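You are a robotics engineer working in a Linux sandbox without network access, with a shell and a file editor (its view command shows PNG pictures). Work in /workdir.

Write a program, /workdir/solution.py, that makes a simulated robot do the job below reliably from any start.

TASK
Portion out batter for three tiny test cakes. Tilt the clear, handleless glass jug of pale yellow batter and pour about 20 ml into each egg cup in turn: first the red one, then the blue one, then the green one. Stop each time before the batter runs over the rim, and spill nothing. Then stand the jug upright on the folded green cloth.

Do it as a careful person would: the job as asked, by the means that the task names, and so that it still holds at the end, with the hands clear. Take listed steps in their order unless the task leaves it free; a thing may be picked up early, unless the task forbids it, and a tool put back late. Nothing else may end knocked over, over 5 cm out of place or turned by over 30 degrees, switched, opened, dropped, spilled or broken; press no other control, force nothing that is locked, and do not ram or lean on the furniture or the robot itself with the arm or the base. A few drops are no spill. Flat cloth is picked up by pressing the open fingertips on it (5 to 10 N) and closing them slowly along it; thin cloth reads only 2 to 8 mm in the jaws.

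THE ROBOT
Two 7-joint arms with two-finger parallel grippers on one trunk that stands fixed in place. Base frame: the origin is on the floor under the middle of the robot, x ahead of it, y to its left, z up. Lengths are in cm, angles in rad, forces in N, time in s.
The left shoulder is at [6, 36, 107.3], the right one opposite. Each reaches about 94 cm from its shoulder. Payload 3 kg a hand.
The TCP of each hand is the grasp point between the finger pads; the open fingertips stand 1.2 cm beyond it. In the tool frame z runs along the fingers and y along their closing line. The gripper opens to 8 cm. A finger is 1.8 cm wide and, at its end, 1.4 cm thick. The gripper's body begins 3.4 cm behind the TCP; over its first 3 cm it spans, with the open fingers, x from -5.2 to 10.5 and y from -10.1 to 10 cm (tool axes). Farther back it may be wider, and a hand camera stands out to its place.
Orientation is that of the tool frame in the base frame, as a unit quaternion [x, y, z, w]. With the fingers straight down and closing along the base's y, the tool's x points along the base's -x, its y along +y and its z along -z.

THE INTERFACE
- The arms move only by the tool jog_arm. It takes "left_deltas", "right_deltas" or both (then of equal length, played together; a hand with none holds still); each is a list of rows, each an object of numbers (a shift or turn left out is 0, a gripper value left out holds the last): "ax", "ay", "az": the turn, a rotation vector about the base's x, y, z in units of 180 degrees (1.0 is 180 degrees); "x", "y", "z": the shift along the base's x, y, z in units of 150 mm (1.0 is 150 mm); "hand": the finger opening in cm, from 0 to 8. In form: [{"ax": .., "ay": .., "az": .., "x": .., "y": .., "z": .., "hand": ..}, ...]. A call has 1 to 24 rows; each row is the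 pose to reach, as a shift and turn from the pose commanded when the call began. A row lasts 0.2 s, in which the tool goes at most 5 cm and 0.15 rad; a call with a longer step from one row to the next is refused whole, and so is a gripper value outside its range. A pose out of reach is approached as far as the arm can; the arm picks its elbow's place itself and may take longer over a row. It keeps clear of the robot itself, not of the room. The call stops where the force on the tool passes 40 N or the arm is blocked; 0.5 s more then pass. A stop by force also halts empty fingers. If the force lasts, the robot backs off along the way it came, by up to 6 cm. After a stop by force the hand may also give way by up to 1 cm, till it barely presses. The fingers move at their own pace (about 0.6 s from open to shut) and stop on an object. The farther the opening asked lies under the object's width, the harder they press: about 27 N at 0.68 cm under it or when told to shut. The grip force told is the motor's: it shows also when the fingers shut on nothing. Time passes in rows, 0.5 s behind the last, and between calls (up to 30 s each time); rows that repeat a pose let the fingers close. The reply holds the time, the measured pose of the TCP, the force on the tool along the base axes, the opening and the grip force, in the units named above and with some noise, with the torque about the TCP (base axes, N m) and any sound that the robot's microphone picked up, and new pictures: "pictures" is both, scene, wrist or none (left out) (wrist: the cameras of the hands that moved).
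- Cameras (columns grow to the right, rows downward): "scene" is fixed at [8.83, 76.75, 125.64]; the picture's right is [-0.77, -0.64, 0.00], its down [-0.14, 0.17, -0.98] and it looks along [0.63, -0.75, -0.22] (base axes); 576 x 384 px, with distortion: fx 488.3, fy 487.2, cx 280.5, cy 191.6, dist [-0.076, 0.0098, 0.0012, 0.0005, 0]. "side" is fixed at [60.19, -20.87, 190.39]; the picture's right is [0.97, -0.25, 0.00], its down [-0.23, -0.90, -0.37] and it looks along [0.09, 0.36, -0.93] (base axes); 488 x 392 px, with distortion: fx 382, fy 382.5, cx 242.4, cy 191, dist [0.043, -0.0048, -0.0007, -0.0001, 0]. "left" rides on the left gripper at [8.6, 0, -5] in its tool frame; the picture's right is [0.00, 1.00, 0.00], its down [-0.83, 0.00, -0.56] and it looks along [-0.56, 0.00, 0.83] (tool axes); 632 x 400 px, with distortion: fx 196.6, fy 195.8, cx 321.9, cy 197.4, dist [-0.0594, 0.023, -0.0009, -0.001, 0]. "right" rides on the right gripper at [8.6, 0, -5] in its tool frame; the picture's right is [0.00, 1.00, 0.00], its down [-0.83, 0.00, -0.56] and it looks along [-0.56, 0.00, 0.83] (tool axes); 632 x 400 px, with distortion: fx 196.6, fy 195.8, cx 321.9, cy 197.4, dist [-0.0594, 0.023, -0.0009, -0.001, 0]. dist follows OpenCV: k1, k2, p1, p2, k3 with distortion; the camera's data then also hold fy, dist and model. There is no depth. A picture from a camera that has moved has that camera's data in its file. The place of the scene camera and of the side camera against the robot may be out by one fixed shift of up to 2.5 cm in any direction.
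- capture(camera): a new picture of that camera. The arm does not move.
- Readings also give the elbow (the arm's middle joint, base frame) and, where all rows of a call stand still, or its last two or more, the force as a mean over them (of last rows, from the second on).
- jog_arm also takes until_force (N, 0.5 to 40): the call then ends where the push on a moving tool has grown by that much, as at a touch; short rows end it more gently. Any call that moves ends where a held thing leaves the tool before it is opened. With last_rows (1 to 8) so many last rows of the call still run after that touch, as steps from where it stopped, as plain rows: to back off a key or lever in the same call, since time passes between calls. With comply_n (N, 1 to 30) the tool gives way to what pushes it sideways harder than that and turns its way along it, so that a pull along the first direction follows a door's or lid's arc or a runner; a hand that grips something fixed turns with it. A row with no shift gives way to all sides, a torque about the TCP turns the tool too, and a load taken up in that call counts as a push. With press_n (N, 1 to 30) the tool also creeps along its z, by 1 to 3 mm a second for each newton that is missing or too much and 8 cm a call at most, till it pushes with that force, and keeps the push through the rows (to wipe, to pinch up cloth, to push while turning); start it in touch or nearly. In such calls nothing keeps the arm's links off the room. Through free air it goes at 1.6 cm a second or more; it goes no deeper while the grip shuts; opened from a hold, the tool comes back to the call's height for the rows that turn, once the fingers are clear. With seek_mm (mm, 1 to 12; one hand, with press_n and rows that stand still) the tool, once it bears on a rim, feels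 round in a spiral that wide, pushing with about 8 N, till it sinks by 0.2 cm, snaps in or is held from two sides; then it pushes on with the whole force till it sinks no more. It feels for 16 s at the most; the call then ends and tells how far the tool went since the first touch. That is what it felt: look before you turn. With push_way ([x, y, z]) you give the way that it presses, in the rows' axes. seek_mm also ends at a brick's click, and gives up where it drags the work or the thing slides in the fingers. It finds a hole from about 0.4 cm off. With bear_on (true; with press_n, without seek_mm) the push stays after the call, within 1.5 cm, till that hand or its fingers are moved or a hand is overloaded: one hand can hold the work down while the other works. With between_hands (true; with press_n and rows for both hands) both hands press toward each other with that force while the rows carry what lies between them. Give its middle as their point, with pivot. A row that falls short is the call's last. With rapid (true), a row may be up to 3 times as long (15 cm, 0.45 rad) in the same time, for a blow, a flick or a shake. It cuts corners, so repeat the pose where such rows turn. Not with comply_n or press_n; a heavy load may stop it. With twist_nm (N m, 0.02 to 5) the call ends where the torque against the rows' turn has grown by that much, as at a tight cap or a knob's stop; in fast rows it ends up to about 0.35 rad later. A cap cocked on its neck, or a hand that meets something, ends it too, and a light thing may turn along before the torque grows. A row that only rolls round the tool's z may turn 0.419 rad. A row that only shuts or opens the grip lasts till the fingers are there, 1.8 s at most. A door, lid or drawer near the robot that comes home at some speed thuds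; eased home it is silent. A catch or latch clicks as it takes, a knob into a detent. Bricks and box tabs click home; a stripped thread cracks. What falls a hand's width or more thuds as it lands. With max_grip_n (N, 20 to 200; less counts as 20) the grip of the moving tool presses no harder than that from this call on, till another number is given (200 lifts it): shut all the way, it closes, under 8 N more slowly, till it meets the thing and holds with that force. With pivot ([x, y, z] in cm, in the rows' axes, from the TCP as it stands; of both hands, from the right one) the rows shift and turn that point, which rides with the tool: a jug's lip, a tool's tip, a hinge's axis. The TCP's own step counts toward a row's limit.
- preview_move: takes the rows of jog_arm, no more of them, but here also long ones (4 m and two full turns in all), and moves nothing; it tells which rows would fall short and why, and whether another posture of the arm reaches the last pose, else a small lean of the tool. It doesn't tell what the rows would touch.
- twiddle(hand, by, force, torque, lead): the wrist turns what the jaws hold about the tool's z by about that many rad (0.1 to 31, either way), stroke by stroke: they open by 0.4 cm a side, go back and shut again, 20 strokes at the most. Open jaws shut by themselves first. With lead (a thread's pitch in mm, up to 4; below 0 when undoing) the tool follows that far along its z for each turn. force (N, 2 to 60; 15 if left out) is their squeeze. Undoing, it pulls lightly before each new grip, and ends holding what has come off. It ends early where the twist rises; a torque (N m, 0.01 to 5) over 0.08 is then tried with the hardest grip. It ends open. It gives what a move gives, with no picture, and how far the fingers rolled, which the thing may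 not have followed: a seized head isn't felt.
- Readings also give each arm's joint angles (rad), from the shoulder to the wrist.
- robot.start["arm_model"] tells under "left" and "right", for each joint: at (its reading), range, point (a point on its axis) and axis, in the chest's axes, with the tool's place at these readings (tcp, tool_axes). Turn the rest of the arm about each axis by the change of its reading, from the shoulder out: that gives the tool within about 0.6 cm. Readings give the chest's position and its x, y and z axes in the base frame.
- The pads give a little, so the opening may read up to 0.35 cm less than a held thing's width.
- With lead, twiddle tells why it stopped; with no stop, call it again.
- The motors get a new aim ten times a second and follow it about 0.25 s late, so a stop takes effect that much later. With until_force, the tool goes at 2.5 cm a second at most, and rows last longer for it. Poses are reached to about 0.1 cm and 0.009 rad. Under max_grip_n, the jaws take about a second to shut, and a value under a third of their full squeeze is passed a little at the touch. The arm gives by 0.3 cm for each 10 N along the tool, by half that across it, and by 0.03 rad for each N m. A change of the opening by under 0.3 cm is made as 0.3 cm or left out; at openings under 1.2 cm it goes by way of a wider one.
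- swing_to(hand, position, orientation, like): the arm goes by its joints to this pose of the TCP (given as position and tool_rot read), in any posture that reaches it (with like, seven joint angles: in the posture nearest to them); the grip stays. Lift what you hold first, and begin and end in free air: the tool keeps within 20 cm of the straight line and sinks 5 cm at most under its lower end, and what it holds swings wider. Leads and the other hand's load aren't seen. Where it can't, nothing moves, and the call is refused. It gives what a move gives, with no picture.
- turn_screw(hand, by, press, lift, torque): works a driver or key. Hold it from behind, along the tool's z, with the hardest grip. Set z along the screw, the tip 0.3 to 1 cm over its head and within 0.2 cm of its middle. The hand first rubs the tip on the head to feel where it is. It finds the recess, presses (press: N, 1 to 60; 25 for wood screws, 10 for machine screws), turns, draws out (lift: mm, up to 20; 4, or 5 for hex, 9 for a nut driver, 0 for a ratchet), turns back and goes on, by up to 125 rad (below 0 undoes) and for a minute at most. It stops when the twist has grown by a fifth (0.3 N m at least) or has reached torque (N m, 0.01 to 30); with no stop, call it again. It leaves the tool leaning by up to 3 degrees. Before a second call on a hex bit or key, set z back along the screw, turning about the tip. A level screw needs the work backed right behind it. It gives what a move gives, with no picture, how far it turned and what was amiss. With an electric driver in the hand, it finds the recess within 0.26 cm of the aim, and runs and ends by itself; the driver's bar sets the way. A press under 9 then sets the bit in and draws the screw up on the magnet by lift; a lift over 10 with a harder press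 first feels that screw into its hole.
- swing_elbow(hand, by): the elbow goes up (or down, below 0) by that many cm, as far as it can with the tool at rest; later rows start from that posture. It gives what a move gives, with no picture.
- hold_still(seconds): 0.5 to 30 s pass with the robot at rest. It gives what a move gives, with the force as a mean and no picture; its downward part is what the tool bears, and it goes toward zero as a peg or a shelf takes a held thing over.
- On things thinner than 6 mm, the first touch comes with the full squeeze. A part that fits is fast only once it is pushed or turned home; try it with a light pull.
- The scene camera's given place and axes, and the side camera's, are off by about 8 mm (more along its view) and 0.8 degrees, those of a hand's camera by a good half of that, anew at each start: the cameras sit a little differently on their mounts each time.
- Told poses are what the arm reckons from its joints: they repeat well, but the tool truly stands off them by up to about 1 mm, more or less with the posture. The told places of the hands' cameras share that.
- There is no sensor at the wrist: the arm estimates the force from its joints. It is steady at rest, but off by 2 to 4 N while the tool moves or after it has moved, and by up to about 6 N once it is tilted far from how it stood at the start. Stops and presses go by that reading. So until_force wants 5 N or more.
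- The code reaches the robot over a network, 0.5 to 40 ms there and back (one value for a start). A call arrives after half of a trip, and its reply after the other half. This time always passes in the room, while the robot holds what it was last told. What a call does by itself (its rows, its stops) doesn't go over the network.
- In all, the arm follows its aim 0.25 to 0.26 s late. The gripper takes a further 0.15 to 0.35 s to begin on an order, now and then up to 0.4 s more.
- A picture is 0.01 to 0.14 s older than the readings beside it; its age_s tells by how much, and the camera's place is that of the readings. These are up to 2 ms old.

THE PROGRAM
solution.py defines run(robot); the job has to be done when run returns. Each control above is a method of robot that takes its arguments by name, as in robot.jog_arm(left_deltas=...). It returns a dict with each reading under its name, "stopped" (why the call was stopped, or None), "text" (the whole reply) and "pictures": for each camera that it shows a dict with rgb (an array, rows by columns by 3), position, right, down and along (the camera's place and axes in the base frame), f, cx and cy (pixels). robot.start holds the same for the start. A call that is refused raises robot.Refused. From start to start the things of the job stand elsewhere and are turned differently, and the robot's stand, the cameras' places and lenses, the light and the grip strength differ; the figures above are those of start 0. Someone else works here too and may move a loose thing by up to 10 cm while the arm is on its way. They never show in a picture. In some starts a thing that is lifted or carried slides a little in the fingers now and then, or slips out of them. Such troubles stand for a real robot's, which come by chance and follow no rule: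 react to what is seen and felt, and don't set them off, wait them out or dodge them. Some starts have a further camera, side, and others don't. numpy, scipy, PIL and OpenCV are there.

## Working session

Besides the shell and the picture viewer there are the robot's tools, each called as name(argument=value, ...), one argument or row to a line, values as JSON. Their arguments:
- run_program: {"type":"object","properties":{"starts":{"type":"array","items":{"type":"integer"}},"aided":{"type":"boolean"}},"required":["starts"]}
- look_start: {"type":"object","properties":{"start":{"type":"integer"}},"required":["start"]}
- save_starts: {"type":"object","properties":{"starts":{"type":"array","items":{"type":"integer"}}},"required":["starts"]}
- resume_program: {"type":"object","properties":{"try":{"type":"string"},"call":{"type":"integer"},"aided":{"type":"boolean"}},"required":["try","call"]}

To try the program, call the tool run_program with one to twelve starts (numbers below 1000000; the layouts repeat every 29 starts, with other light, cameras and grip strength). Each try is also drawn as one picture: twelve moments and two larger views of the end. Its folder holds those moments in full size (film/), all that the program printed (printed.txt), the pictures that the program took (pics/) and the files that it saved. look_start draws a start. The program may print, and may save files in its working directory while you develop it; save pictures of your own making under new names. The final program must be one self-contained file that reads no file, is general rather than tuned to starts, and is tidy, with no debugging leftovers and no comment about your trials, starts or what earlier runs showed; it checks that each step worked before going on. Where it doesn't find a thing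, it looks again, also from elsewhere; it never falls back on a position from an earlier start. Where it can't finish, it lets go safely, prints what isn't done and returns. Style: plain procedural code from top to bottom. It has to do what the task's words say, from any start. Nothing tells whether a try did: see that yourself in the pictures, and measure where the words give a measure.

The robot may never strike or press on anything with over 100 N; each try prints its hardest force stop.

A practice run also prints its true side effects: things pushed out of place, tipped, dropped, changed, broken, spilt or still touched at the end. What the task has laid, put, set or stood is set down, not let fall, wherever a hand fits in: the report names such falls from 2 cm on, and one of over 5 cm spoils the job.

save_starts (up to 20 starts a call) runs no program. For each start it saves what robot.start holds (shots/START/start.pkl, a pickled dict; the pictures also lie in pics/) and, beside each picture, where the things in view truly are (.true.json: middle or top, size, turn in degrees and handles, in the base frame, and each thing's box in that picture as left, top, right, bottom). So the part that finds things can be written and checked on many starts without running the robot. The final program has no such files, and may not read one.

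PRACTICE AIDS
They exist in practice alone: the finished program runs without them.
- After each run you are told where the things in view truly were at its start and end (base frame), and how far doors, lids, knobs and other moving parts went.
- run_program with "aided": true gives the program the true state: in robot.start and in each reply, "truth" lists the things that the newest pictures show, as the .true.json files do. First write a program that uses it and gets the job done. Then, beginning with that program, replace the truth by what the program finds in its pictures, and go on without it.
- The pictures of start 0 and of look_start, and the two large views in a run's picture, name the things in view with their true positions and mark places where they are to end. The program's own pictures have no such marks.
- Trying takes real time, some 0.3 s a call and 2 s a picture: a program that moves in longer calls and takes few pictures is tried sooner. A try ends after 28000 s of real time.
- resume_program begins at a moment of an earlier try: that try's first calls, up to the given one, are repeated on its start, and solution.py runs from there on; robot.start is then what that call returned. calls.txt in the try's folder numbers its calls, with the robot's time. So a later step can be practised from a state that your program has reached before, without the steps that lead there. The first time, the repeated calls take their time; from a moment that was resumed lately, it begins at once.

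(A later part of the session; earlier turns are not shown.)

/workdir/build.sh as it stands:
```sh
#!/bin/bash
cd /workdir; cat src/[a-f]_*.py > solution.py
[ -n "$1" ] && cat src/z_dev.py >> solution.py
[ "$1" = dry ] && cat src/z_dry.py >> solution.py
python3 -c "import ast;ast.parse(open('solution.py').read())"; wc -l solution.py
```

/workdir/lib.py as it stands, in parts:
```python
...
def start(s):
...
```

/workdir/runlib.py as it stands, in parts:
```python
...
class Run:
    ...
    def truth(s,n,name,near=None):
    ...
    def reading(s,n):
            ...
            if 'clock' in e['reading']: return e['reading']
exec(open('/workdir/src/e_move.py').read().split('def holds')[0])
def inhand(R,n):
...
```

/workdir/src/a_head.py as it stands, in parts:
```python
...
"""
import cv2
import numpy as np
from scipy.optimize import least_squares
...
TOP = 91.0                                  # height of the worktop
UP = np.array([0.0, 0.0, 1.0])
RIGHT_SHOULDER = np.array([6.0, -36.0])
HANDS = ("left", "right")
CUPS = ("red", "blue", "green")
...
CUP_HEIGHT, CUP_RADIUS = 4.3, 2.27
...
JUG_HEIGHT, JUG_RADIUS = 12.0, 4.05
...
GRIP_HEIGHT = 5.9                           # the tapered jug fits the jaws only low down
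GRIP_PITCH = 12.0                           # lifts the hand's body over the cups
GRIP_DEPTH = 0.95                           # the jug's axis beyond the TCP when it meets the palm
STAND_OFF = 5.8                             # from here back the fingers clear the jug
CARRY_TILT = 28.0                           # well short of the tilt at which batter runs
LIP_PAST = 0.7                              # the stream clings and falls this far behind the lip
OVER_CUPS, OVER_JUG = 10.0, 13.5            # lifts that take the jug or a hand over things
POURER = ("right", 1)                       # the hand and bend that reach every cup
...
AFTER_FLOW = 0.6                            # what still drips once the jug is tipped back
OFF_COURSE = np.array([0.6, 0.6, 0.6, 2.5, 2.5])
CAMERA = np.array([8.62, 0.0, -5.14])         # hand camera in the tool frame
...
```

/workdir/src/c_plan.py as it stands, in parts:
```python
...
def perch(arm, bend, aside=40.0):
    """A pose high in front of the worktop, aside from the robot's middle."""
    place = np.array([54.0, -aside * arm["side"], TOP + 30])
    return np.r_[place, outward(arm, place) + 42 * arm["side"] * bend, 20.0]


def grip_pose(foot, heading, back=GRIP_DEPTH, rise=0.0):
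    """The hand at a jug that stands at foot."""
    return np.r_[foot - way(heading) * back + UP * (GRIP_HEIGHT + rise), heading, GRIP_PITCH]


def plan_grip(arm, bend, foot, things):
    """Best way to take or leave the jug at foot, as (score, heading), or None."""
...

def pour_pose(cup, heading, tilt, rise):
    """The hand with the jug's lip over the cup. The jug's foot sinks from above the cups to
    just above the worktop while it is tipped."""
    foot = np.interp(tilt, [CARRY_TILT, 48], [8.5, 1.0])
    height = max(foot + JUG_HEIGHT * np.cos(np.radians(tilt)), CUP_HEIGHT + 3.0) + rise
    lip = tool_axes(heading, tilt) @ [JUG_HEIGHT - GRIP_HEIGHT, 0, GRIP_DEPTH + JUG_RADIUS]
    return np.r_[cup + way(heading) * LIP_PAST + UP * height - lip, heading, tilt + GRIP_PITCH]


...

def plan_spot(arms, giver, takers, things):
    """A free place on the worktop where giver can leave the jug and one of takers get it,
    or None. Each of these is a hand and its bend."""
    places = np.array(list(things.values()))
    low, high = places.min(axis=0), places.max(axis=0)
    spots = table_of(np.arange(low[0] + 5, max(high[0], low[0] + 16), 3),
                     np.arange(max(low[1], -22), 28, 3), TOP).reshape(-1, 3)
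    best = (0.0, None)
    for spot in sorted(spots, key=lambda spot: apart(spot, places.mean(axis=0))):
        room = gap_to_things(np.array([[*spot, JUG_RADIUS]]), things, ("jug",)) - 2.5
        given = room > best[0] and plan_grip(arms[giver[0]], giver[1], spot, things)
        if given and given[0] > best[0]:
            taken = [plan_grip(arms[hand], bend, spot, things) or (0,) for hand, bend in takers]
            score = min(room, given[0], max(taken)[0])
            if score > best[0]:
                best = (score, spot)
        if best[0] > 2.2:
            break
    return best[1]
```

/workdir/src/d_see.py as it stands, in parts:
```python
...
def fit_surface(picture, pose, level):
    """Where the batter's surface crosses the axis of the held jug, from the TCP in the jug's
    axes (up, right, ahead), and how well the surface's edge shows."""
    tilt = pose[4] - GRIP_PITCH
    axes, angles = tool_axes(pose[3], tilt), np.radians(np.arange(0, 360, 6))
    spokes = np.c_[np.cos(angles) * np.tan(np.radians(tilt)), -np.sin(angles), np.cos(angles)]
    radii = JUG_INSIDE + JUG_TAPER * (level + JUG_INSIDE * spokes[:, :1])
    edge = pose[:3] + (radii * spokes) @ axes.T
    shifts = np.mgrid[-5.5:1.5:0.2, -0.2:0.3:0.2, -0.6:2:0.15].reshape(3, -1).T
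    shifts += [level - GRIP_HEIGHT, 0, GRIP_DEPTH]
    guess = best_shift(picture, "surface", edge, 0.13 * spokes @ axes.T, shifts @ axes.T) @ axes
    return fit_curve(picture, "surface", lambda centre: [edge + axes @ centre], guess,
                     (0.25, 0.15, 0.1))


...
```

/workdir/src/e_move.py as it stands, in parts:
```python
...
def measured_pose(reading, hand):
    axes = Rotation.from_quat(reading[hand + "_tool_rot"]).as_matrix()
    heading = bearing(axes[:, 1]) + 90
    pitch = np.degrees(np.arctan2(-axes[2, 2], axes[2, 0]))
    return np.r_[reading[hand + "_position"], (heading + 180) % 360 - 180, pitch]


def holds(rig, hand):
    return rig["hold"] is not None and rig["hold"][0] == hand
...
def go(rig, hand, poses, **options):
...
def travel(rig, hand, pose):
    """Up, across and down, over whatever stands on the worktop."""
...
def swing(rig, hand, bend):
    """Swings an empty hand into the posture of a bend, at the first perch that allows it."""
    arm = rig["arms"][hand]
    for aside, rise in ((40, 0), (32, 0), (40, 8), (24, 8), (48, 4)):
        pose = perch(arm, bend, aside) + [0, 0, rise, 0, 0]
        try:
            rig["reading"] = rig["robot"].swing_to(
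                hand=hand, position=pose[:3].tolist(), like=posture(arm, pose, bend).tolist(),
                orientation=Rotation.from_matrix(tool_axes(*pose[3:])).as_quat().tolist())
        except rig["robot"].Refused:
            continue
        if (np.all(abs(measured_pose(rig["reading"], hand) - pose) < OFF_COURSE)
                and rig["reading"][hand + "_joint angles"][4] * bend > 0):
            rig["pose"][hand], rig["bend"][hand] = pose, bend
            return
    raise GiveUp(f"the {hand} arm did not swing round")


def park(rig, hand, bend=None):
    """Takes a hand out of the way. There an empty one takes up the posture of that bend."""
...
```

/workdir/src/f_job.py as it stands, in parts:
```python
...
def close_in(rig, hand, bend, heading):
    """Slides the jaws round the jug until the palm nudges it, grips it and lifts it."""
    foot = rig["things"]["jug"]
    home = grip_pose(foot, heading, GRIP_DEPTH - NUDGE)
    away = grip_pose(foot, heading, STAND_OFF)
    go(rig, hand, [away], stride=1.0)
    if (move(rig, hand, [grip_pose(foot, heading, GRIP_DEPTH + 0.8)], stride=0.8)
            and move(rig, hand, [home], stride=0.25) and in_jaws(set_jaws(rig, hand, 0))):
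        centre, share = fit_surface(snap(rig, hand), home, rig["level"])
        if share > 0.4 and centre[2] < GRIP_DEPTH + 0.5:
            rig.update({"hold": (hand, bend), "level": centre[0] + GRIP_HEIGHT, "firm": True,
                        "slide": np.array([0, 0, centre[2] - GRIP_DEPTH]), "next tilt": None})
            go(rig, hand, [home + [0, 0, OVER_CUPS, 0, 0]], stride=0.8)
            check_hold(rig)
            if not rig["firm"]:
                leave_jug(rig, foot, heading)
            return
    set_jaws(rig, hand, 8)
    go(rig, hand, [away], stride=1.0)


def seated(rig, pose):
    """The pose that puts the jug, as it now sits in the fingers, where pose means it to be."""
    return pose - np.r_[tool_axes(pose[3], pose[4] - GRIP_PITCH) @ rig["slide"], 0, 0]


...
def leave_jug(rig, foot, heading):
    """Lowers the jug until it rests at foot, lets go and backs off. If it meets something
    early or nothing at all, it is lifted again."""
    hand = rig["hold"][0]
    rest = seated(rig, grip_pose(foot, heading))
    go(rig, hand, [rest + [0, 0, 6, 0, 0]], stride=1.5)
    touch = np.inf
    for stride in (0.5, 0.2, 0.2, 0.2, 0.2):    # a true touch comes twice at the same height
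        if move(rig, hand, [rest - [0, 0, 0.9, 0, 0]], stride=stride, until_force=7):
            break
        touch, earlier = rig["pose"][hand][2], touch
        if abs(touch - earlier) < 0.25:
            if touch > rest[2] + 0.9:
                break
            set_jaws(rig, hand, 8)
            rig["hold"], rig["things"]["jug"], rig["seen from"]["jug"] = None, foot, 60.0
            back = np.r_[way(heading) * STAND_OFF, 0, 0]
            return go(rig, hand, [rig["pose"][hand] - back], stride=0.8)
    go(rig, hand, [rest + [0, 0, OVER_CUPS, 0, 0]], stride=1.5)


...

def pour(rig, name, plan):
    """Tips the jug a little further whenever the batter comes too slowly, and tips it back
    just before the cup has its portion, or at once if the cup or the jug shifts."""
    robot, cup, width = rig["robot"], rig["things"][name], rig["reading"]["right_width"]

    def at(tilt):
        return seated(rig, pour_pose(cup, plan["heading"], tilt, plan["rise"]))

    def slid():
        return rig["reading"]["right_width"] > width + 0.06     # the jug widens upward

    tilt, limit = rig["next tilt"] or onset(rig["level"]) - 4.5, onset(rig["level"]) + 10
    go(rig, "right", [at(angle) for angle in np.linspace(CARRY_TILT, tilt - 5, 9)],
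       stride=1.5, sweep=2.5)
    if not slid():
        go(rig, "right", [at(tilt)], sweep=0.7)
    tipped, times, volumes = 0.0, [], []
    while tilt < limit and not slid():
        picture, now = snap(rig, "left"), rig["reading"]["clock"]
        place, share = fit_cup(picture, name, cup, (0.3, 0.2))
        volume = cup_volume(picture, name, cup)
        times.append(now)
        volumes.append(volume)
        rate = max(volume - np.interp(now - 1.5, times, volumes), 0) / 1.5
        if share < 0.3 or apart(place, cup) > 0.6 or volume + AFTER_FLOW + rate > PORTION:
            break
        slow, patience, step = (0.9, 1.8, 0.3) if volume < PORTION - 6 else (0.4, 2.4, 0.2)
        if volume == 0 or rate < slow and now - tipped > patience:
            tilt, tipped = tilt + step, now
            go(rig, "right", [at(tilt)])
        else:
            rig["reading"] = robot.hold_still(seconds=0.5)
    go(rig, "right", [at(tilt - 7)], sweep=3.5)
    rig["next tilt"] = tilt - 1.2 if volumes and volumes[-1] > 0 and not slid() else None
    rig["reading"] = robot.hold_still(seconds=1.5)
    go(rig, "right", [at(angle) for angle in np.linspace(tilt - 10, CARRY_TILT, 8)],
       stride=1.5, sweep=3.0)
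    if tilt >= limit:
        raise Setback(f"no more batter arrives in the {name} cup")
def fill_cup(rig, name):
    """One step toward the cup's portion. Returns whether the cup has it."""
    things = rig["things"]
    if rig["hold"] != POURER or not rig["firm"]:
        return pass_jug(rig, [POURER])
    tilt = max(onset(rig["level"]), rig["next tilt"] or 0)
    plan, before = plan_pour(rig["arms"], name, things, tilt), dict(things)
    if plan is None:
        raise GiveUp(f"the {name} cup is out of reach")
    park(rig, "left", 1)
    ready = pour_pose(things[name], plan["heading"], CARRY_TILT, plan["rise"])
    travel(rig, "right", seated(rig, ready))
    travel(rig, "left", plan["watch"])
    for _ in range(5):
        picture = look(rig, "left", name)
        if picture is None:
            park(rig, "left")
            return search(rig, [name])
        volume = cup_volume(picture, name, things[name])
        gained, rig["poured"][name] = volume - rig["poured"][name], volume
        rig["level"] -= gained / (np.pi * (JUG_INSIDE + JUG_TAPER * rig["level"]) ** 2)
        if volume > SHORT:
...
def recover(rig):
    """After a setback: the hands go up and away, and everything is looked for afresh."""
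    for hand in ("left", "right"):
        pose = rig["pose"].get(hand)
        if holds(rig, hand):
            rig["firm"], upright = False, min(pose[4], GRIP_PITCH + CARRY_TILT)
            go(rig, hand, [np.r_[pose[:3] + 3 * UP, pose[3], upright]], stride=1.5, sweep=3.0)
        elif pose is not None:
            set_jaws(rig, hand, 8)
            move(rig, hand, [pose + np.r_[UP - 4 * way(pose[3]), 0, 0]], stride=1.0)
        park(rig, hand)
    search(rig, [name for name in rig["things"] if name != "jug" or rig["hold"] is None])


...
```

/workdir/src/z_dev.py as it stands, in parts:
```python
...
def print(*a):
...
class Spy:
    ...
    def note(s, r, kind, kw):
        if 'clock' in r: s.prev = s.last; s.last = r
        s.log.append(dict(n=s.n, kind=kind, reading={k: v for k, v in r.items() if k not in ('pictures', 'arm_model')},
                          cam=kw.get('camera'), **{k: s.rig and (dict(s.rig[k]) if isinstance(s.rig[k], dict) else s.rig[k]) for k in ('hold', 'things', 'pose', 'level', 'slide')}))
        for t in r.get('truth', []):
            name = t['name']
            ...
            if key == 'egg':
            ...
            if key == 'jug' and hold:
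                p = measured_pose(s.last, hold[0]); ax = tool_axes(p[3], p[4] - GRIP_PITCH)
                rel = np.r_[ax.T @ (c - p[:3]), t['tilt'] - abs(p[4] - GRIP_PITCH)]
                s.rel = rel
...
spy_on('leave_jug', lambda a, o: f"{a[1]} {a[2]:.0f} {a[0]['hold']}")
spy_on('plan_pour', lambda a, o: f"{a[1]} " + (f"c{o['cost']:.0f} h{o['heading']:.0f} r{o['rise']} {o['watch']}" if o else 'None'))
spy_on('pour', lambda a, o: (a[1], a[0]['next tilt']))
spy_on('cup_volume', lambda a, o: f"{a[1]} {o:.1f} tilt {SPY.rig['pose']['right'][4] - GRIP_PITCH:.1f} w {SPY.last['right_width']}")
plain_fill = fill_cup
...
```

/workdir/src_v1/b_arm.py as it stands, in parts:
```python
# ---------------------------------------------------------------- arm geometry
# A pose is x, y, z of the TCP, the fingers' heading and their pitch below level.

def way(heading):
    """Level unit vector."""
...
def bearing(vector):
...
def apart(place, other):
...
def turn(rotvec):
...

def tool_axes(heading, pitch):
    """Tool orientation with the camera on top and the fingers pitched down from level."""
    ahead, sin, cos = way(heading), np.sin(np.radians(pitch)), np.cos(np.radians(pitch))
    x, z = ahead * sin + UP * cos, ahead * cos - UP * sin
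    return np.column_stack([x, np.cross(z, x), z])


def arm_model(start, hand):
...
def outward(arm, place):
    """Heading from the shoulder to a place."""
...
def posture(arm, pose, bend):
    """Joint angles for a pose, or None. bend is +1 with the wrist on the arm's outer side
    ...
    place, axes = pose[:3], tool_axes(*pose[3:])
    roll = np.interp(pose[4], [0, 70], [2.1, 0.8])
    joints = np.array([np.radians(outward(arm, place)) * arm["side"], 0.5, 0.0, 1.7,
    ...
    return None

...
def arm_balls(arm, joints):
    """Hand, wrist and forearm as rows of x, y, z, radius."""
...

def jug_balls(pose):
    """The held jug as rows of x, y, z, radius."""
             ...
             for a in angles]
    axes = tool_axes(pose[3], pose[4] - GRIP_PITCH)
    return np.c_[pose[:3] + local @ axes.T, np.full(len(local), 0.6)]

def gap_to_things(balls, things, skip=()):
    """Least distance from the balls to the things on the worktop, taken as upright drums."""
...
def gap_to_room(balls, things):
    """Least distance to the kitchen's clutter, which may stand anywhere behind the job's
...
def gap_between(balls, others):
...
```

View /workdir/pics/m.png

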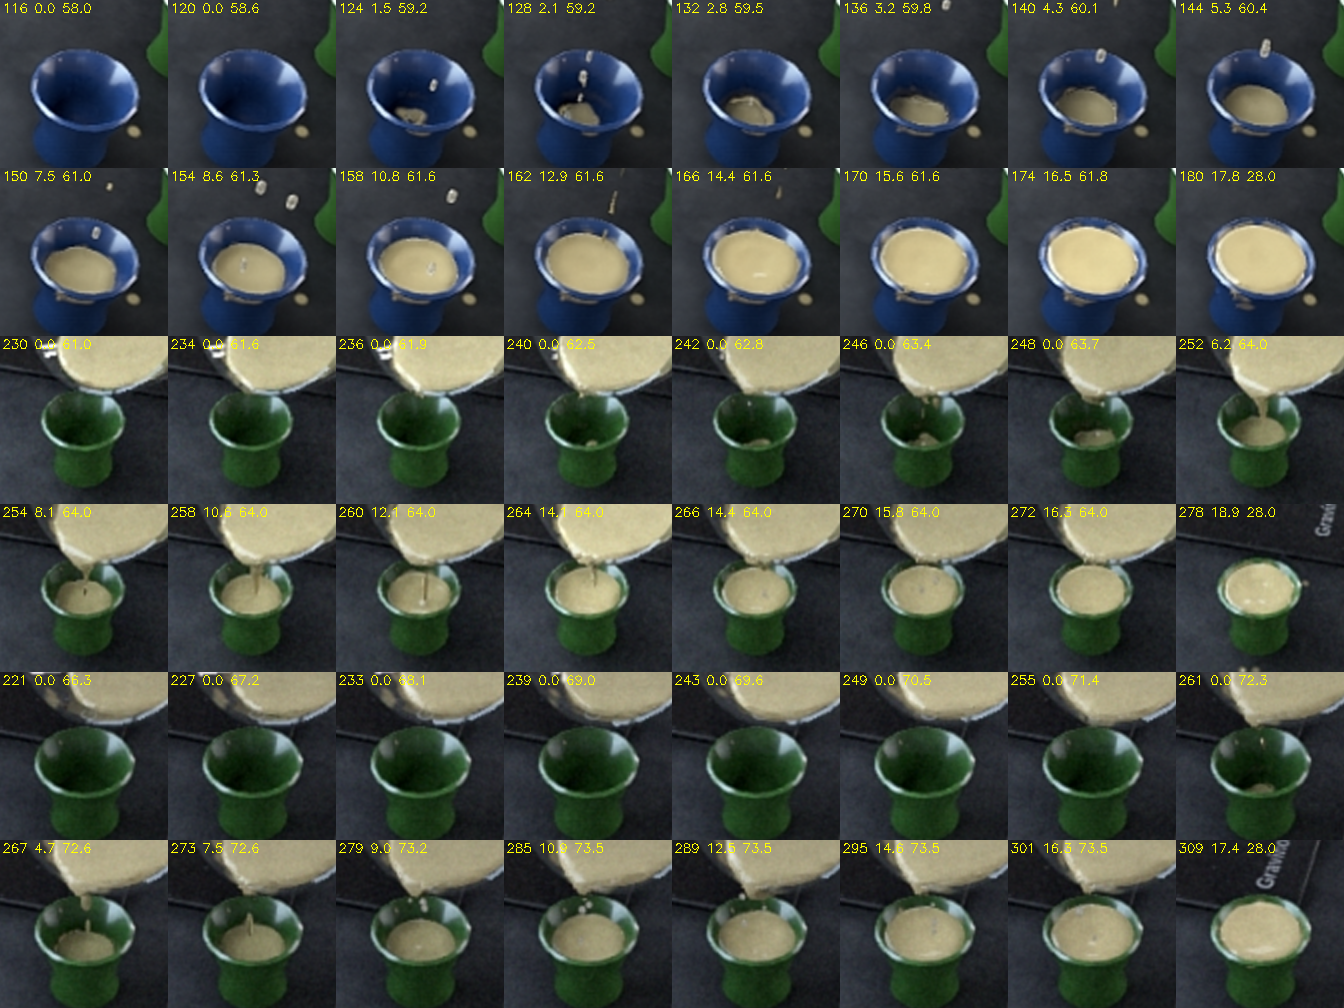

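```bash
cd /workdir && cp -r src src_v16 && python3 - <<'EOF'
import re
def sub(f,a,b,n=1):
    s=open('src/'+f).read(); assert s.count(a)>=1,(f,a); 
    if n: assert s.count(a)==n,(f,a,s.count(a))
    open('src/'+f,'w').write(s.replace(a,b))
sub('a_head.py','''UP = np.array([0.0, 0.0, 1.0])
''','''UP = np.array([0.0, 0.0, 1.0])
LIFT = np.r_[UP, 0, 0, 0]                   # raises a pose
''')
sub('a_head.py','OFF_COURSE = np.array([0.6, 0.6, 0.6, 2.5, 2.5])','OFF_COURSE = np.array([0.6, 0.6, 0.6, 2.5, 2.5, 2.5])')
sub('b_arm.py','''# A pose is x, y, z of the TCP, the fingers' heading and their pitch below level.
''','''# A pose is x, y, z of the TCP, the fingers' heading, and how far a jug in them would be
# tipped forward (tilt) and to the left (bank). The hand's camera is always on top.
''')
sub('b_arm.py','''def tool_axes(heading, pitch):
    """Tool orientation with the camera on top and the fingers pitched down from level."""
    ahead, sin, cos = way(heading), np.sin(np.radians(pitch)), np.cos(np.radians(pitch))
    x, z = ahead * sin + UP * cos, ahead * cos - UP * sin
    return np.column_stack([x, np.cross(z, x), z])
''','''def jug_axes(heading, tilt, bank):
    """The held jug's up, right and ahead."""
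    ahead, right = way(heading), way(heading - 90)
    return turn(-np.radians(tilt * right + bank * ahead)) @ np.column_stack([UP, right, ahead])


def tool_axes(heading, tilt, bank):
    return jug_axes(heading, tilt, bank) @ turn([0, -np.radians(GRIP_PITCH), 0])
''')
sub('b_arm.py','roll = np.interp(pose[4], [0, 70], [2.1, 0.8])','roll = np.interp(pose[4] + GRIP_PITCH, [0, 70], [2.1, 0.8])')
sub('b_arm.py','''    axes = tool_axes(pose[3], pose[4] - GRIP_PITCH)
    return np.c_[pose[:3] + local @ axes.T,''','''    return np.c_[pose[:3] + local @ jug_axes(*pose[3:]).T,''')
sub('c_plan.py','* bend, 20.0]','* bend, 8, 0]')
sub('c_plan.py','heading, GRIP_PITCH]','heading, 0, 0]')
s=open('src/c_plan.py').read()
a=s.index('def pour_pose'); b=s.index('def plan_spot')
s=s[:a]+'''def pour_pose(cup, style, tilt):
    """The hand with the jug's lip over the cup. The jug's foot sinks from above the cups to
    just above the worktop while it is tipped. style is the hand's heading, how far to the
    left of that the jug is tipped, and an extra height."""
    heading, skew, rise = style
    foot = np.interp(tilt, [CARRY_TILT, 48], [8.5, 1.0])
    height = max(foot + JUG_HEIGHT * np.cos(np.radians(tilt)), CUP_HEIGHT + 3.0) + rise
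    ahead, left = way(skew)[:2]
    angles = heading, tilt * ahead, tilt * left
    lip = jug_axes(*angles) @ [JUG_HEIGHT - GRIP_HEIGHT, -JUG_RADIUS * left,
                               GRIP_DEPTH + JUG_RADIUS * ahead]
    return np.r_[cup + way(heading + skew) * LIP_PAST + UP * height - lip, angles]


def watch_choices(arm, cup, things):
    """Poses from which the left camera looks into a cup, as (cost, pose, side, balls): side
    is the camera's bearing from the cup, and the balls cover the arm on its way there."""
    choices = []
    for side, distance, askew in product(range(60, 166, 15), (13, 16, 19, 22, 26), (0, 25)):
        angles = side - 180 + askew, 12, 0
        camera = cup + way(side) * distance + UP * (CUP_HEIGHT + distance)
        pose = np.r_[camera - tool_axes(*angles) @ CAMERA, angles]
        if outward(arm, pose[:3]) - pose[3] < 15:
            continue
        balls = swept_balls(arm, [pose, pose + 8 * LIFT], 1)
        if (balls is not None and gap_to_things(balls, things, ("jug",)) > 2.5
                and gap_to_room(balls, things) > 0):
            choices.append((distance + askew / 25, pose, side, balls))
    return choices


def onset(level):
    """The tilt at which batter starts to run out of the jug."""
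    return 90 - 4.85 * level


def plan_pour(arms, name, things, tilt):
    """The style of pouring into a cup and the pose to watch it from, or None. The batter is
    expected to start running at tilt. Tipping the jug askew lets the arm reach farther."""
    arm, cup = arms["right"], things[name]
    watches, choices = watch_choices(arms["left"], cup, things), []
    for rise, skew in product((0.0, 1.0, 2.0, 3.0, 4.5), SKEWS):
        for slant in range(29, 102, 3):
            style = outward(arm, cup) + slant, skew, rise
            poses = [pour_pose(cup, style, angle) for angle in (tilt + 7, tilt - 2, 48, 42, CARRY_TILT)]
            jug = np.vstack([jug_balls(pose) for pose in poses])
            gap = gap_to_things(jug, things, ("jug", name))
            balls = swept_balls(arm, poses, POURER[1]) if gap > 0.9 else None
            if (balls is None or gap_to_room(balls, things) < 0
                    or gap_to_things(balls, things, ("jug",)) < 0.9):
                continue
            balls = np.vstack([balls, jug[::3]])
            for cost, pose, side, watcher in watches:
                facing = side - style[0] - skew     # 0 from the front, 90 from the jug's side
                room = gap_between(balls, watcher)
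                cost += (0.15 * max(0, facing - 75) + 0.1 * max(0, 50 - facing)
                         + 3 * max(0, 2.5 - gap) + max(0, 6 - room))
                if facing < 115 and room > 3.5:
                    choices.append((cost, style, pose))
        if choices:
            return min(choices, key=lambda choice: choice[0])[1:]
    return None


'''+s[b:]
open('src/c_plan.py','w').write(s)
sub('a_head.py','import cv2\n','from itertools import product\n\nimport cv2\n')
sub('a_head.py','OVER_CUPS, OVER_JUG =','SKEWS = (0, 18, 35)                         # ways to tip the jug, to the left of straight ahead\nOVER_CUPS, OVER_JUG =')
sub('b_arm.py','def jug_balls(pose):','''def swept_balls(arm, poses, bend):
    """The arm's balls at all these poses, or None if it does not reach one of them."""
    balls = []
    for pose in poses:
        joints = posture(arm, pose, bend)
        if joints is None:
            return None
        balls.append(arm_balls(arm, joints))
    return np.vstack(balls)


def jug_balls(pose):''')
sub('d_see.py','''    tilt = pose[4] - GRIP_PITCH
    axes, angles = tool_axes(pose[3], tilt), np.radians(np.arange(0, 360, 6))
    spokes = np.c_[np.cos(angles) * np.tan(np.radians(tilt)), -np.sin(angles), np.cos(angles)]
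''','''    axes, angles = jug_axes(*pose[3:]), np.radians(np.arange(0, 360, 6))
    spokes = np.c_[-np.sin(angles), np.cos(angles)]
    spokes = np.c_[-spokes @ axes[2, 1:] / axes[2, 0], spokes]
''')
sub('e_move.py','''    axes = Rotation.from_quat(reading[hand + "_tool_rot"]).as_matrix()
    heading = bearing(axes[:, 1]) + 90
    pitch = np.degrees(np.arctan2(-axes[2, 2], axes[2, 0]))
    return np.r_[reading[hand + "_position"], (heading + 180) % 360 - 180, pitch]
''','''    axes = Rotation.from_quat(reading[hand + "_tool_rot"]).as_matrix()
    axes = axes @ turn([0, np.radians(GRIP_PITCH), 0])
    lean = np.cross(UP, axes[:, 0]) / np.sinc(np.arccos(min(axes[2, 0], 1)) / np.pi)
    heading = bearing(turn(-lean) @ axes[:, 2])
    return np.r_[reading[hand + "_position"], heading,
                 np.degrees([lean @ way(heading + 90), -lean @ way(heading)])]
''')
sub('e_move.py','perch(arm, bend, aside) + [0, 0, rise, 0, 0]','perch(arm, bend, aside) + rise * LIFT')
sub('f_job.py','home + [0, 0, OVER_CUPS, 0, 0]','home + OVER_CUPS * LIFT')
sub('f_job.py','np.r_[tool_axes(pose[3], pose[4] - GRIP_PITCH) @ rig["slide"], 0, 0]','np.r_[jug_axes(*pose[3:]) @ rig["slide"], 0, 0, 0]')
sub('f_job.py','rest + [0, 0, 6, 0, 0]','rest + 6 * LIFT')
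sub('f_job.py','rest - [0, 0, 0.9, 0, 0]','rest - 0.9 * LIFT')
sub('f_job.py','np.r_[way(heading) * STAND_OFF, 0, 0]','np.r_[way(heading) * STAND_OFF, 0, 0, 0]')
sub('f_job.py','rest + [0, 0, OVER_CUPS, 0, 0]','rest + OVER_CUPS * LIFT')
sub('f_job.py','def pour(rig, name, plan):','def pour(rig, name, style):')
sub('f_job.py','pour_pose(cup, plan["heading"], tilt, plan["rise"])','pour_pose(cup, style, tilt)')
sub('f_job.py','''    park(rig, "left", 1)
    ready = pour_pose(things[name], plan["heading"], CARRY_TILT, plan["rise"])
    travel(rig, "right", seated(rig, ready))
    travel(rig, "left", plan["watch"])
''','''    style, watch = plan
    park(rig, "left", 1)
    travel(rig, "right", seated(rig, pour_pose(things[name], style, CARRY_TILT)))
    travel(rig, "left", watch)
''')
sub('f_job.py','pour(rig, name, plan)','pour(rig, name, style)')
sub('f_job.py','''            rig["firm"], upright = False, min(pose[4], GRIP_PITCH + CARRY_TILT)
            go(rig, hand, [np.r_[pose[:3] + 3 * UP, pose[3], upright]], stride=1.5, sweep=3.0)
''','''            rig["firm"], share = False, CARRY_TILT / max(np.hypot(*pose[4:]), CARRY_TILT)
            go(rig, hand, [np.r_[pose[:4], share * pose[4:]] + 3 * LIFT], stride=1.5, sweep=3.0)
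''')
sub('f_job.py','np.r_[UP - 4 * way(pose[3]), 0, 0]','np.r_[UP - 4 * way(pose[3]), 0, 0, 0]')
sub('z_dev.py','ax = tool_axes(p[3], p[4] - GRIP_PITCH)','ax = jug_axes(*p[3:])')
sub('z_dev.py','abs(p[4] - GRIP_PITCH)','np.hypot(*p[4:])')
sub('z_dev.py','''f"c{o['cost']:.0f} h{o['heading']:.0f} r{o['rise']} {o['watch']}"''','''f"{np.array(o[0])} {o[1]}"''')
sub('z_dev.py',"{SPY.rig['pose']['right'][4] - GRIP_PITCH:.1f}","{np.hypot(*SPY.rig['pose']['right'][4:]):.1f}")
EOF
grep -n "GRIP_PITCH" src/[b-z]*.py; cat src/z_dry.py
cat > study.py <<'EOF'
from lib import *
from multiprocessing import Pool
def one(s):
    st=start(s); th=truth(s); arms={h:arm_model(st,h) for h in ('left','right')}
    t0=time.process_time(); out=f"{s} "
    for L in (7.8,5.0):
      for i,n in enumerate(CUPS):
        p=plan_pour(arms,n,th,onset(L-0.45*i))
        if p:
            (h,k,r),w=p; cam=w[:3]+tool_axes(*w[3:])@CAMERA-th[n]
            out+=f"{n[0]} h{h:.0f} k{k} r{r:.0f} d{np.hypot(*cam[:2]):.0f} f{bearing(cam)%360-h-k:.0f}; "
        else: out+=n+' NONE; '
      out+=' || '
    return out+f'{time.process_time()-t0:.1f}s'
if __name__=='__main__':
    with Pool(2) as P: print('\n'.join(P.map(one,range(29))))
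EOF
python3 - <<'EOF'
exec(open('/workdir/runlib.py').read())
for a in ((70,50,30),(-60,0,0),(100,82,0),(-130,12,0),(20,-1,0.5)):
    print(measured_pose({'right_tool_rot':Rotation.from_matrix(tool_axes(*a)).as_quat(),'right_position':[0,0,0]},'right'))
EOF
time python3 study.py
```

```text
src/b_arm.py:33:    return jug_axes(heading, tilt, bank) @ turn([0, -np.radians(GRIP_PITCH), 0])
src/b_arm.py:68:    roll = np.interp(pose[4] + GRIP_PITCH, [0, 70], [2.1, 0.8])
src/e_move.py:7:    axes = axes @ turn([0, np.radians(GRIP_PITCH), 0])
# no batter is poured: the jug is only tipped part of the way
DONE = set(); MEASURE = False
def pour(rig, name, plan):
    at = lambda tilt: seated(rig, pour_pose(rig['things'][name], plan['heading'], tilt, plan['rise']))
    tilt = onset(rig["level"]) - 7
    go(rig, "right", [at(a) for a in np.linspace(CARRY_TILT, tilt, 6)], stride=1.5, sweep=2.5)
    go(rig, "right", [at(a) for a in np.linspace(tilt, CARRY_TILT, 6)], stride=1.5, sweep=3.0)
    DONE.add(name); rig['poured'][name] = 17.5
def cup_volume(picture, name, cup): return 17.5 if name in DONE else 0.0
[ 0.  0.  0. 70. 50. 30.]
[  0.   0.   0. -60.   0.  -0.]
[  0.   0.   0. 100.  82.   0.]
[   0.    0.    0. -130.   12.    0.]
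[ 0.   0.   0.  20.  -1.   0.5]
0 r h72 k0 r0 d13 f48; b h71 k0 r0 d13 f49; g h61 k0 r0 d13 f44;  || r h87 k0 r0 d13 f33; b h80 k0 r0 d13 f40; g h76 k0 r0 d13 f29;  || 3.4s
1 r h58 k0 r0 d13 f47; b h56 k0 r0 d13 f49; g h46 k0 r0 d16 f59;  || r h73 k0 r0 d13 f32; b h65 k0 r0 d13 f40; g h61 k0 r0 d16 f44;  || 3.2s
2 r h88 k0 r0 d13 f47; b h85 k0 r0 d13 f35; g h55 k0 r0 d13 f50;  || r h100 k0 r0 d13 f35; b h85 k0 r0 d13 f35; g h70 k0 r0 d13 f35;  || 3.2s
3 r h71 k0 r0 d13 f49; b h68 k0 r0 d13 f37; g h56 k0 r0 d13 f49;  || r h86 k0 r0 d13 f34; b h80 k0 r0 d13 f25; g h71 k0 r0 d13 f34;  || 3.2s
4 r h80 k0 r0 d13 f40; b h61 k0 r0 d13 f59; g h53 k0 r0 d13 f52;  || r h95 k0 r0 d13 f25; b h73 k0 r0 d13 f47; g h65 k0 r0 d13 f40;  || 3.4s
5 r h68 k0 r0 d13 f52; b h66 k0 r0 d13 f54; g h63 k0 r0 d16 f42;  || r h122 k35 r0 d13 f-37; b h78 k0 r0 d13 f42; g h75 k0 r0 d16 f30;  || 2.7s
6 r h59 k0 r0 d13 f46; b h60 k0 r0 d13 f60; g h50 k0 r0 d16 f55;  || r h71 k0 r0 d13 f34; b h69 k0 r0 d13 f51; g h62 k0 r0 d16 f43;  || 3.2s
7 r h85 k0 r0 d13 f35; b h63 k0 r0 d16 f57; g h59 k0 r0 d13 f46;  || r h85 k0 r0 d13 f35; b h72 k0 r0 d16 f48; g h74 k0 r0 d13 f31;  || 2.8s
8 r h64 k0 r0 d13 f41; b h64 k0 r0 d13 f41; g h53 k0 r0 d16 f52;  || r h79 k0 r0 d13 f26; b h67 k0 r0 d13 f38; g h68 k0 r0 d16 f37;  || 3.0s
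9 r h70 k0 r0 d13 f50; b h64 k0 r0 d13 f41; g h54 k0 r0 d16 f51;  || r h82 k0 r0 d13 f38; b h73 k0 r0 d13 f32; g h66 k0 r0 d16 f39;  || 3.1s
10 r h65 k0 r0 d13 f55; b h84 k18 r0 d16 f3; g h51 k0 r0 d16 f54;  || r h80 k0 r2 d13 f40; b h84 k18 r0 d16 f3; g h66 k0 r0 d16 f39;  || 2.5s
11 r h65 k0 r0 d13 f55; b h61 k0 r0 d13 f59; g h59 k0 r0 d13 f46;  || r h125 k18 r0 d13 f-23; b h73 k0 r0 d13 f47; g h74 k0 r0 d13 f31;  || 2.6s
12 r h85 k0 r0 d13 f50; b h62 k0 r0 d13 f58; g h60 k0 r0 d13 f45;  || r h97 k0 r0 d13 f38; b h71 k0 r0 d13 f49; g h75 k0 r0 d13 f30;  || 3.3s
13 r h88 k0 r0 d13 f32; b h60 k0 r0 d13 f30; g h59 k0 r0 d16 f46;  || r h121 k0 r0 d13 f-1; b h69 k0 r0 d16 f51; g h71 k0 r0 d16 f34;  || 2.5s
14 r h82 k0 r0 d13 f53; b h63 k0 r0 d13 f57; g h55 k0 r0 d13 f50;  || r h97 k0 r0 d13 f38; b h72 k0 r0 d13 f48; g h70 k0 r0 d13 f35;  || 3.5s
15 r h72 k0 r0 d13 f48; b h77 k35 r1 d16 f8; g h55 k0 r0 d13 f35;  || r h87 k0 r0 d13 f33; b h83 k18 r2 d16 f19; g h67 k0 r0 d13 f23;  || 3.8s
16 r h73 k0 r0 d13 f47; b h68 k0 r0 d13 f37; g h58 k0 r0 d13 f17;  || r h88 k0 r0 d13 f32; b h71 k0 r0 d13 f34; g h73 k0 r0 d13 f2;  || 3.1s
17 r h67 k0 r0 d13 f53; b h56 k0 r0 d13 f49; g h55 k0 r0 d16 f50;  || r h82 k0 r0 d13 f38; b h68 k0 r0 d13 f37; g h70 k0 r0 d16 f35;  || 3.1s
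18 r h75 k0 r0 d13 f45; b h64 k0 r0 d13 f56; g h58 k0 r0 d13 f17;  || r h90 k0 r0 d13 f30; b h73 k0 r0 d13 f47; g h73 k0 r0 d13 f2;  || 3.1s
19 r h66 k0 r0 d13 f54; b h60 k0 r0 d13 f45; g h54 k0 r0 d16 f51;  || r h81 k0 r0 d13 f39; b h69 k0 r0 d13 f36; g h69 k0 r0 d16 f36;  || 3.2s
20 r h70 k0 r0 d13 f50; b h70 k0 r0 d13 f50; g h64 k0 r0 d16 f41;  || r h82 k0 r0 d13 f38; b h79 k0 r0 d13 f41; g h76 k0 r0 d16 f29;  || 2.7s
21 r h71 k0 r0 d13 f49; b h61 k0 r0 d13 f59; g h55 k0 r0 d13 f50;  || r h86 k0 r0 d13 f34; b h70 k0 r0 d13 f50; g h67 k0 r0 d13 f38;  || 2.9s
22 r h113 k35 r1 d13 f-43; b h62 k0 r0 d13 f58; g h57 k0 r0 d13 f48;  || r h113 k35 r1 d13 f-43; b h71 k0 r0 d13 f49; g h72 k0 r0 d13 f33;  || 2.9s
23 r h75 k0 r0 d13 f45; b h63 k0 r0 d13 f42; g h55 k0 r0 d13 f50;  || r h87 k0 r0 d13 f33; b h75 k0 r0 d13 f30; g h70 k0 r0 d13 f35;  || 3.2s
24 r h123 k0 r0 d13 f-3; b h67 k0 r0 d13 f38; g h64 k0 r0 d13 f26;  || r h126 k0 r0 d13 f-6; b h76 k0 r0 d13 f29; g h79 k0 r0 d16 f26;  || 2.4s
25 r h72 k0 r0 d13 f48; b h62 k0 r0 d13 f43; g h57 k0 r0 d16 f48;  || r h87 k0 r0 d13 f33; b h71 k0 r0 d13 f34; g h72 k0 r0 d16 f33;  || 3.2s
26 r h126 k0 r0 d13 f-6; b h65 k0 r0 d13 f55; g h61 k0 r0 d16 f44;  || r h126 k0 r0 d13 f-6; b h74 k0 r0 d13 f46; g h76 k0 r0 d16 f29;  || 2.4s
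27 r h71 k0 r0 d13 f49; b h65 k0 r0 d13 f55; g h57 k0 r0 d13 f18;  || r h86 k0 r0 d13 f34; b h74 k0 r0 d13 f46; g h72 k0 r0 d13 f3;  || 3.3s
28 r h76 k0 r0 d13 f44; b h60 k0 r0 d13 f45; g h61 k0 r0 d16 f44;  || r h88 k0 r0 d13 f32; b h72 k0 r0 d13 f33; g h76 k0 r0 d16 f29;  || 3.0s
real	0m48.341s
user	1m29.044s
sys	0m0.243s
```

```bash
cd /workdir && cat > study2.py <<'EOF'
from lib import *
from multiprocessing import Pool
import sys
RAD={'jug':4.05,'cloth':8,**dict.fromkeys(CUPS,2.3)}
HOLDS=[(h,b) for h in HANDS for b in (-1,1)]
def one(k):
    rng=np.random.default_rng(k); s=k%29
    st=start(s); th=truth(s); arms={h:arm_model(st,h) for h in HANDS}; th0=dict(th)
    name=[*CUPS,'jug','cloth'][k//29%5]
    while True:
        p=th[name]+way(rng.uniform(0,360))*rng.uniform(5,10)
        if all(apart(p,q)>RAD[name]+RAD[n]+1.5 for n,q in th.items() if n!=name) and p[0]>th0['red'][0]-12 and p[0]>52: break
    th[name]=p; bad=[]; L=rng.uniform(5,8)
    if name=='jug':
        if not plan_grip(arms['right'],1,p,th):
            ok=[h for h in HOLDS if plan_grip(arms[h[0]],h[1],p,th)]
            if not ok: bad.append('no grip')
            elif plan_spot(arms,ok[0],[POURER],th) is None: bad.append('no spot for jug')
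    if name in CUPS:
        for i,n in enumerate(CUPS):
            if plan_pour(arms,n,th,onset(L-0.45*i)) is None: bad.append('no pour '+n)
    foot=th['cloth']+UP*1.7
    takers=[h for h in HOLDS if plan_grip(arms[h[0]],h[1],foot,th)]
    if not takers: bad.append('no cloth')
    elif POURER not in takers and plan_spot(arms,POURER,takers,th) is None: bad.append('no spot')
    if bad: return f"{k} s{s} {name} {th0[name][:2].round(0)}->{p[:2].round(0)} dR {apart(p,RIGHT_SHOULDER):.0f} dL {apart(p,np.r_[6,36]):.0f} nearest {min(apart(p,q) for n,q in th.items() if n!=name):.1f} L{L:.1f} {bad}"
if __name__=='__main__':
    with Pool(2) as P: print('\n'.join(filter(None,P.map(one,range(int(sys.argv[1]),int(sys.argv[2])),1))))
EOF
time python3 study2.py 0 580
```

```text
real	9m9.066s
user	18m5.230s
sys	0m3.372s
```

```bash
cd /workdir && cat > t24.py <<'EOF'
from lib import *
st=start(5); th=truth(5); arms={h:arm_model(st,h) for h in HANDS}
for p in ([89.9,-16.6],[92,-14],[94,-14],[96,-20],[97,-14],[83,-40]):
    t={**th,'blue':np.r_[p,91.]}
    for tilt in (55,68):
        t0=time.process_time(); print(p,round(apart(t['blue'],RIGHT_SHOULDER)),tilt,plan_pour(arms,'blue',t,tilt),round(time.process_time()-t0,1))
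for p in ([96,10],[92,45],[75,57],[98,20]):
    t={**th,'cloth':np.r_[p,91.]}
    print(p,[(h,b,plan_grip(arms[h],b,t['cloth']+UP*1.7,t)) for h in HANDS for b in (1,-1)])
EOF
python3 t24.py
```

```text
[89.9, -16.6] 86 55 ((np.float64(57.01655467850652), 18, 0.0), array([ 83.99,  -6.37,  98.33, -60.  ,  12.  ,   0.  ])) 0.6
[89.9, -16.6] 86 68 ((np.float64(63.01655467850652), 18, 0.0), array([ 83.99,  -6.37,  98.33, -60.  ,  12.  ,   0.  ])) 0.6
[92, -14] 89 55 ((np.float64(58.3461334843889), 18, 0.0), array([ 86.09,  -3.77,  98.33, -60.  ,  12.  ,   0.  ])) 0.6
[92, -14] 89 68 ((np.float64(55.3461334843889), 35, 0.0), array([ 86.09,  -3.77,  98.33, -60.  ,  12.  ,   0.  ])) 0.8
[94, -14] 91 55 ((np.float64(49.033180177750125), 35, 0.0), array([ 88.09,  -3.77,  98.33, -60.  ,  12.  ,   0.  ])) 0.8
[94, -14] 91 68 ((np.float64(55.033180177750125), 35, 0.0), array([ 88.09,  -3.77,  98.33, -60.  ,  12.  ,   0.  ])) 0.8
[96, -20] 91 55 ((np.float64(45.078404270363734), 35, 0.0), array([ 87.09,  -4.58, 104.33, -60.  ,  12.  ,   0.  ])) 0.8
[96, -20] 91 68 ((np.float64(51.078404270363734), 35, 0.0), array([ 87.09,  -4.58, 104.33, -60.  ,  12.  ,   0.  ])) 0.8
[97, -14] 94 55 None 2.9
[97, -14] 94 68 None 2.8
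[83, -40] 77 55 ((np.float64(47.02703972917857), 0, 0.0), array([ 77.61, -19.9 , 107.33, -75.  ,  12.  ,   0.  ])) 0.4
[83, -40] 77 68 ((np.float64(56.02703972917857), 0, 0.0), array([ 77.61, -19.9 , 107.33, -75.  ,  12.  ,   0.  ])) 0.4
[96, 10] [('left', 1, None), ('left', -1, None), ('right', 1, None), ('right', -1, None)]
[92, 45] [('left', 1, None), ('left', -1, (2.98, np.float64(46.9729442750575))), ('right', 1, None), ('right', -1, None)]
[75, 57] [('left', 1, (np.float64(1.2204004220991738), np.float64(-9.07711166580603))), ('left', -1, (2.98, np.float64(57.92288833419397))), ('right', 1, None), ('right', -1, None)]
[98, 20] [('left', 1, None), ('left', -1, None), ('right', 1, None), ('right', -1, None)]
```

```bash
cd /workdir && cat > edit.py <<'EOF'
def sub(f,a,b,n=1):
    s=open('/workdir/src/'+f).read(); assert s.count(a)==n,(f,a,s.count(a))
    open('/workdir/src/'+f,'w').write(s.replace(a,b))
EOF
python3 - <<'EOF'
from edit import sub
sub('f_job.py','''    tilt, limit = rig["next tilt"] or onset(rig["level"]) - 4.5, onset(rig["level"]) + 10
    go(rig, "right", [at(angle) for angle in np.linspace(CARRY_TILT, tilt - 5, 9)],
       stride=1.5, sweep=2.5)
    if not slid():
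        go(rig, "right", [at(tilt)], sweep=0.7)
    tipped, times, volumes = 0.0, [], []
''','''    first, limit = rig["next tilt"] or onset(rig["level"]) - 4.5, onset(rig["level"]) + 10
    tilt, tipped, times, volumes = first - 5, 0.0, [], []
    go(rig, "right", [at(angle) for angle in np.linspace(CARRY_TILT, tilt, 9)],
       stride=1.5, sweep=2.5)
''')
sub('f_job.py','''            tilt, tipped = tilt + step, now
            go(rig, "right", [at(tilt)])
''','''            tilt, tipped = max(tilt + step, first), now
            go(rig, "right", [at(tilt)], sweep=0.7)
''')
sub('z_dry.py',"plan['heading'], tilt, plan['rise'])","plan, tilt)")
EOF
./build.sh dev; cp solution.py /tmp/dev.py; echo "SKEWS = (35, 18, 0)" >> solution.py
```

```text
1120 solution.py
```

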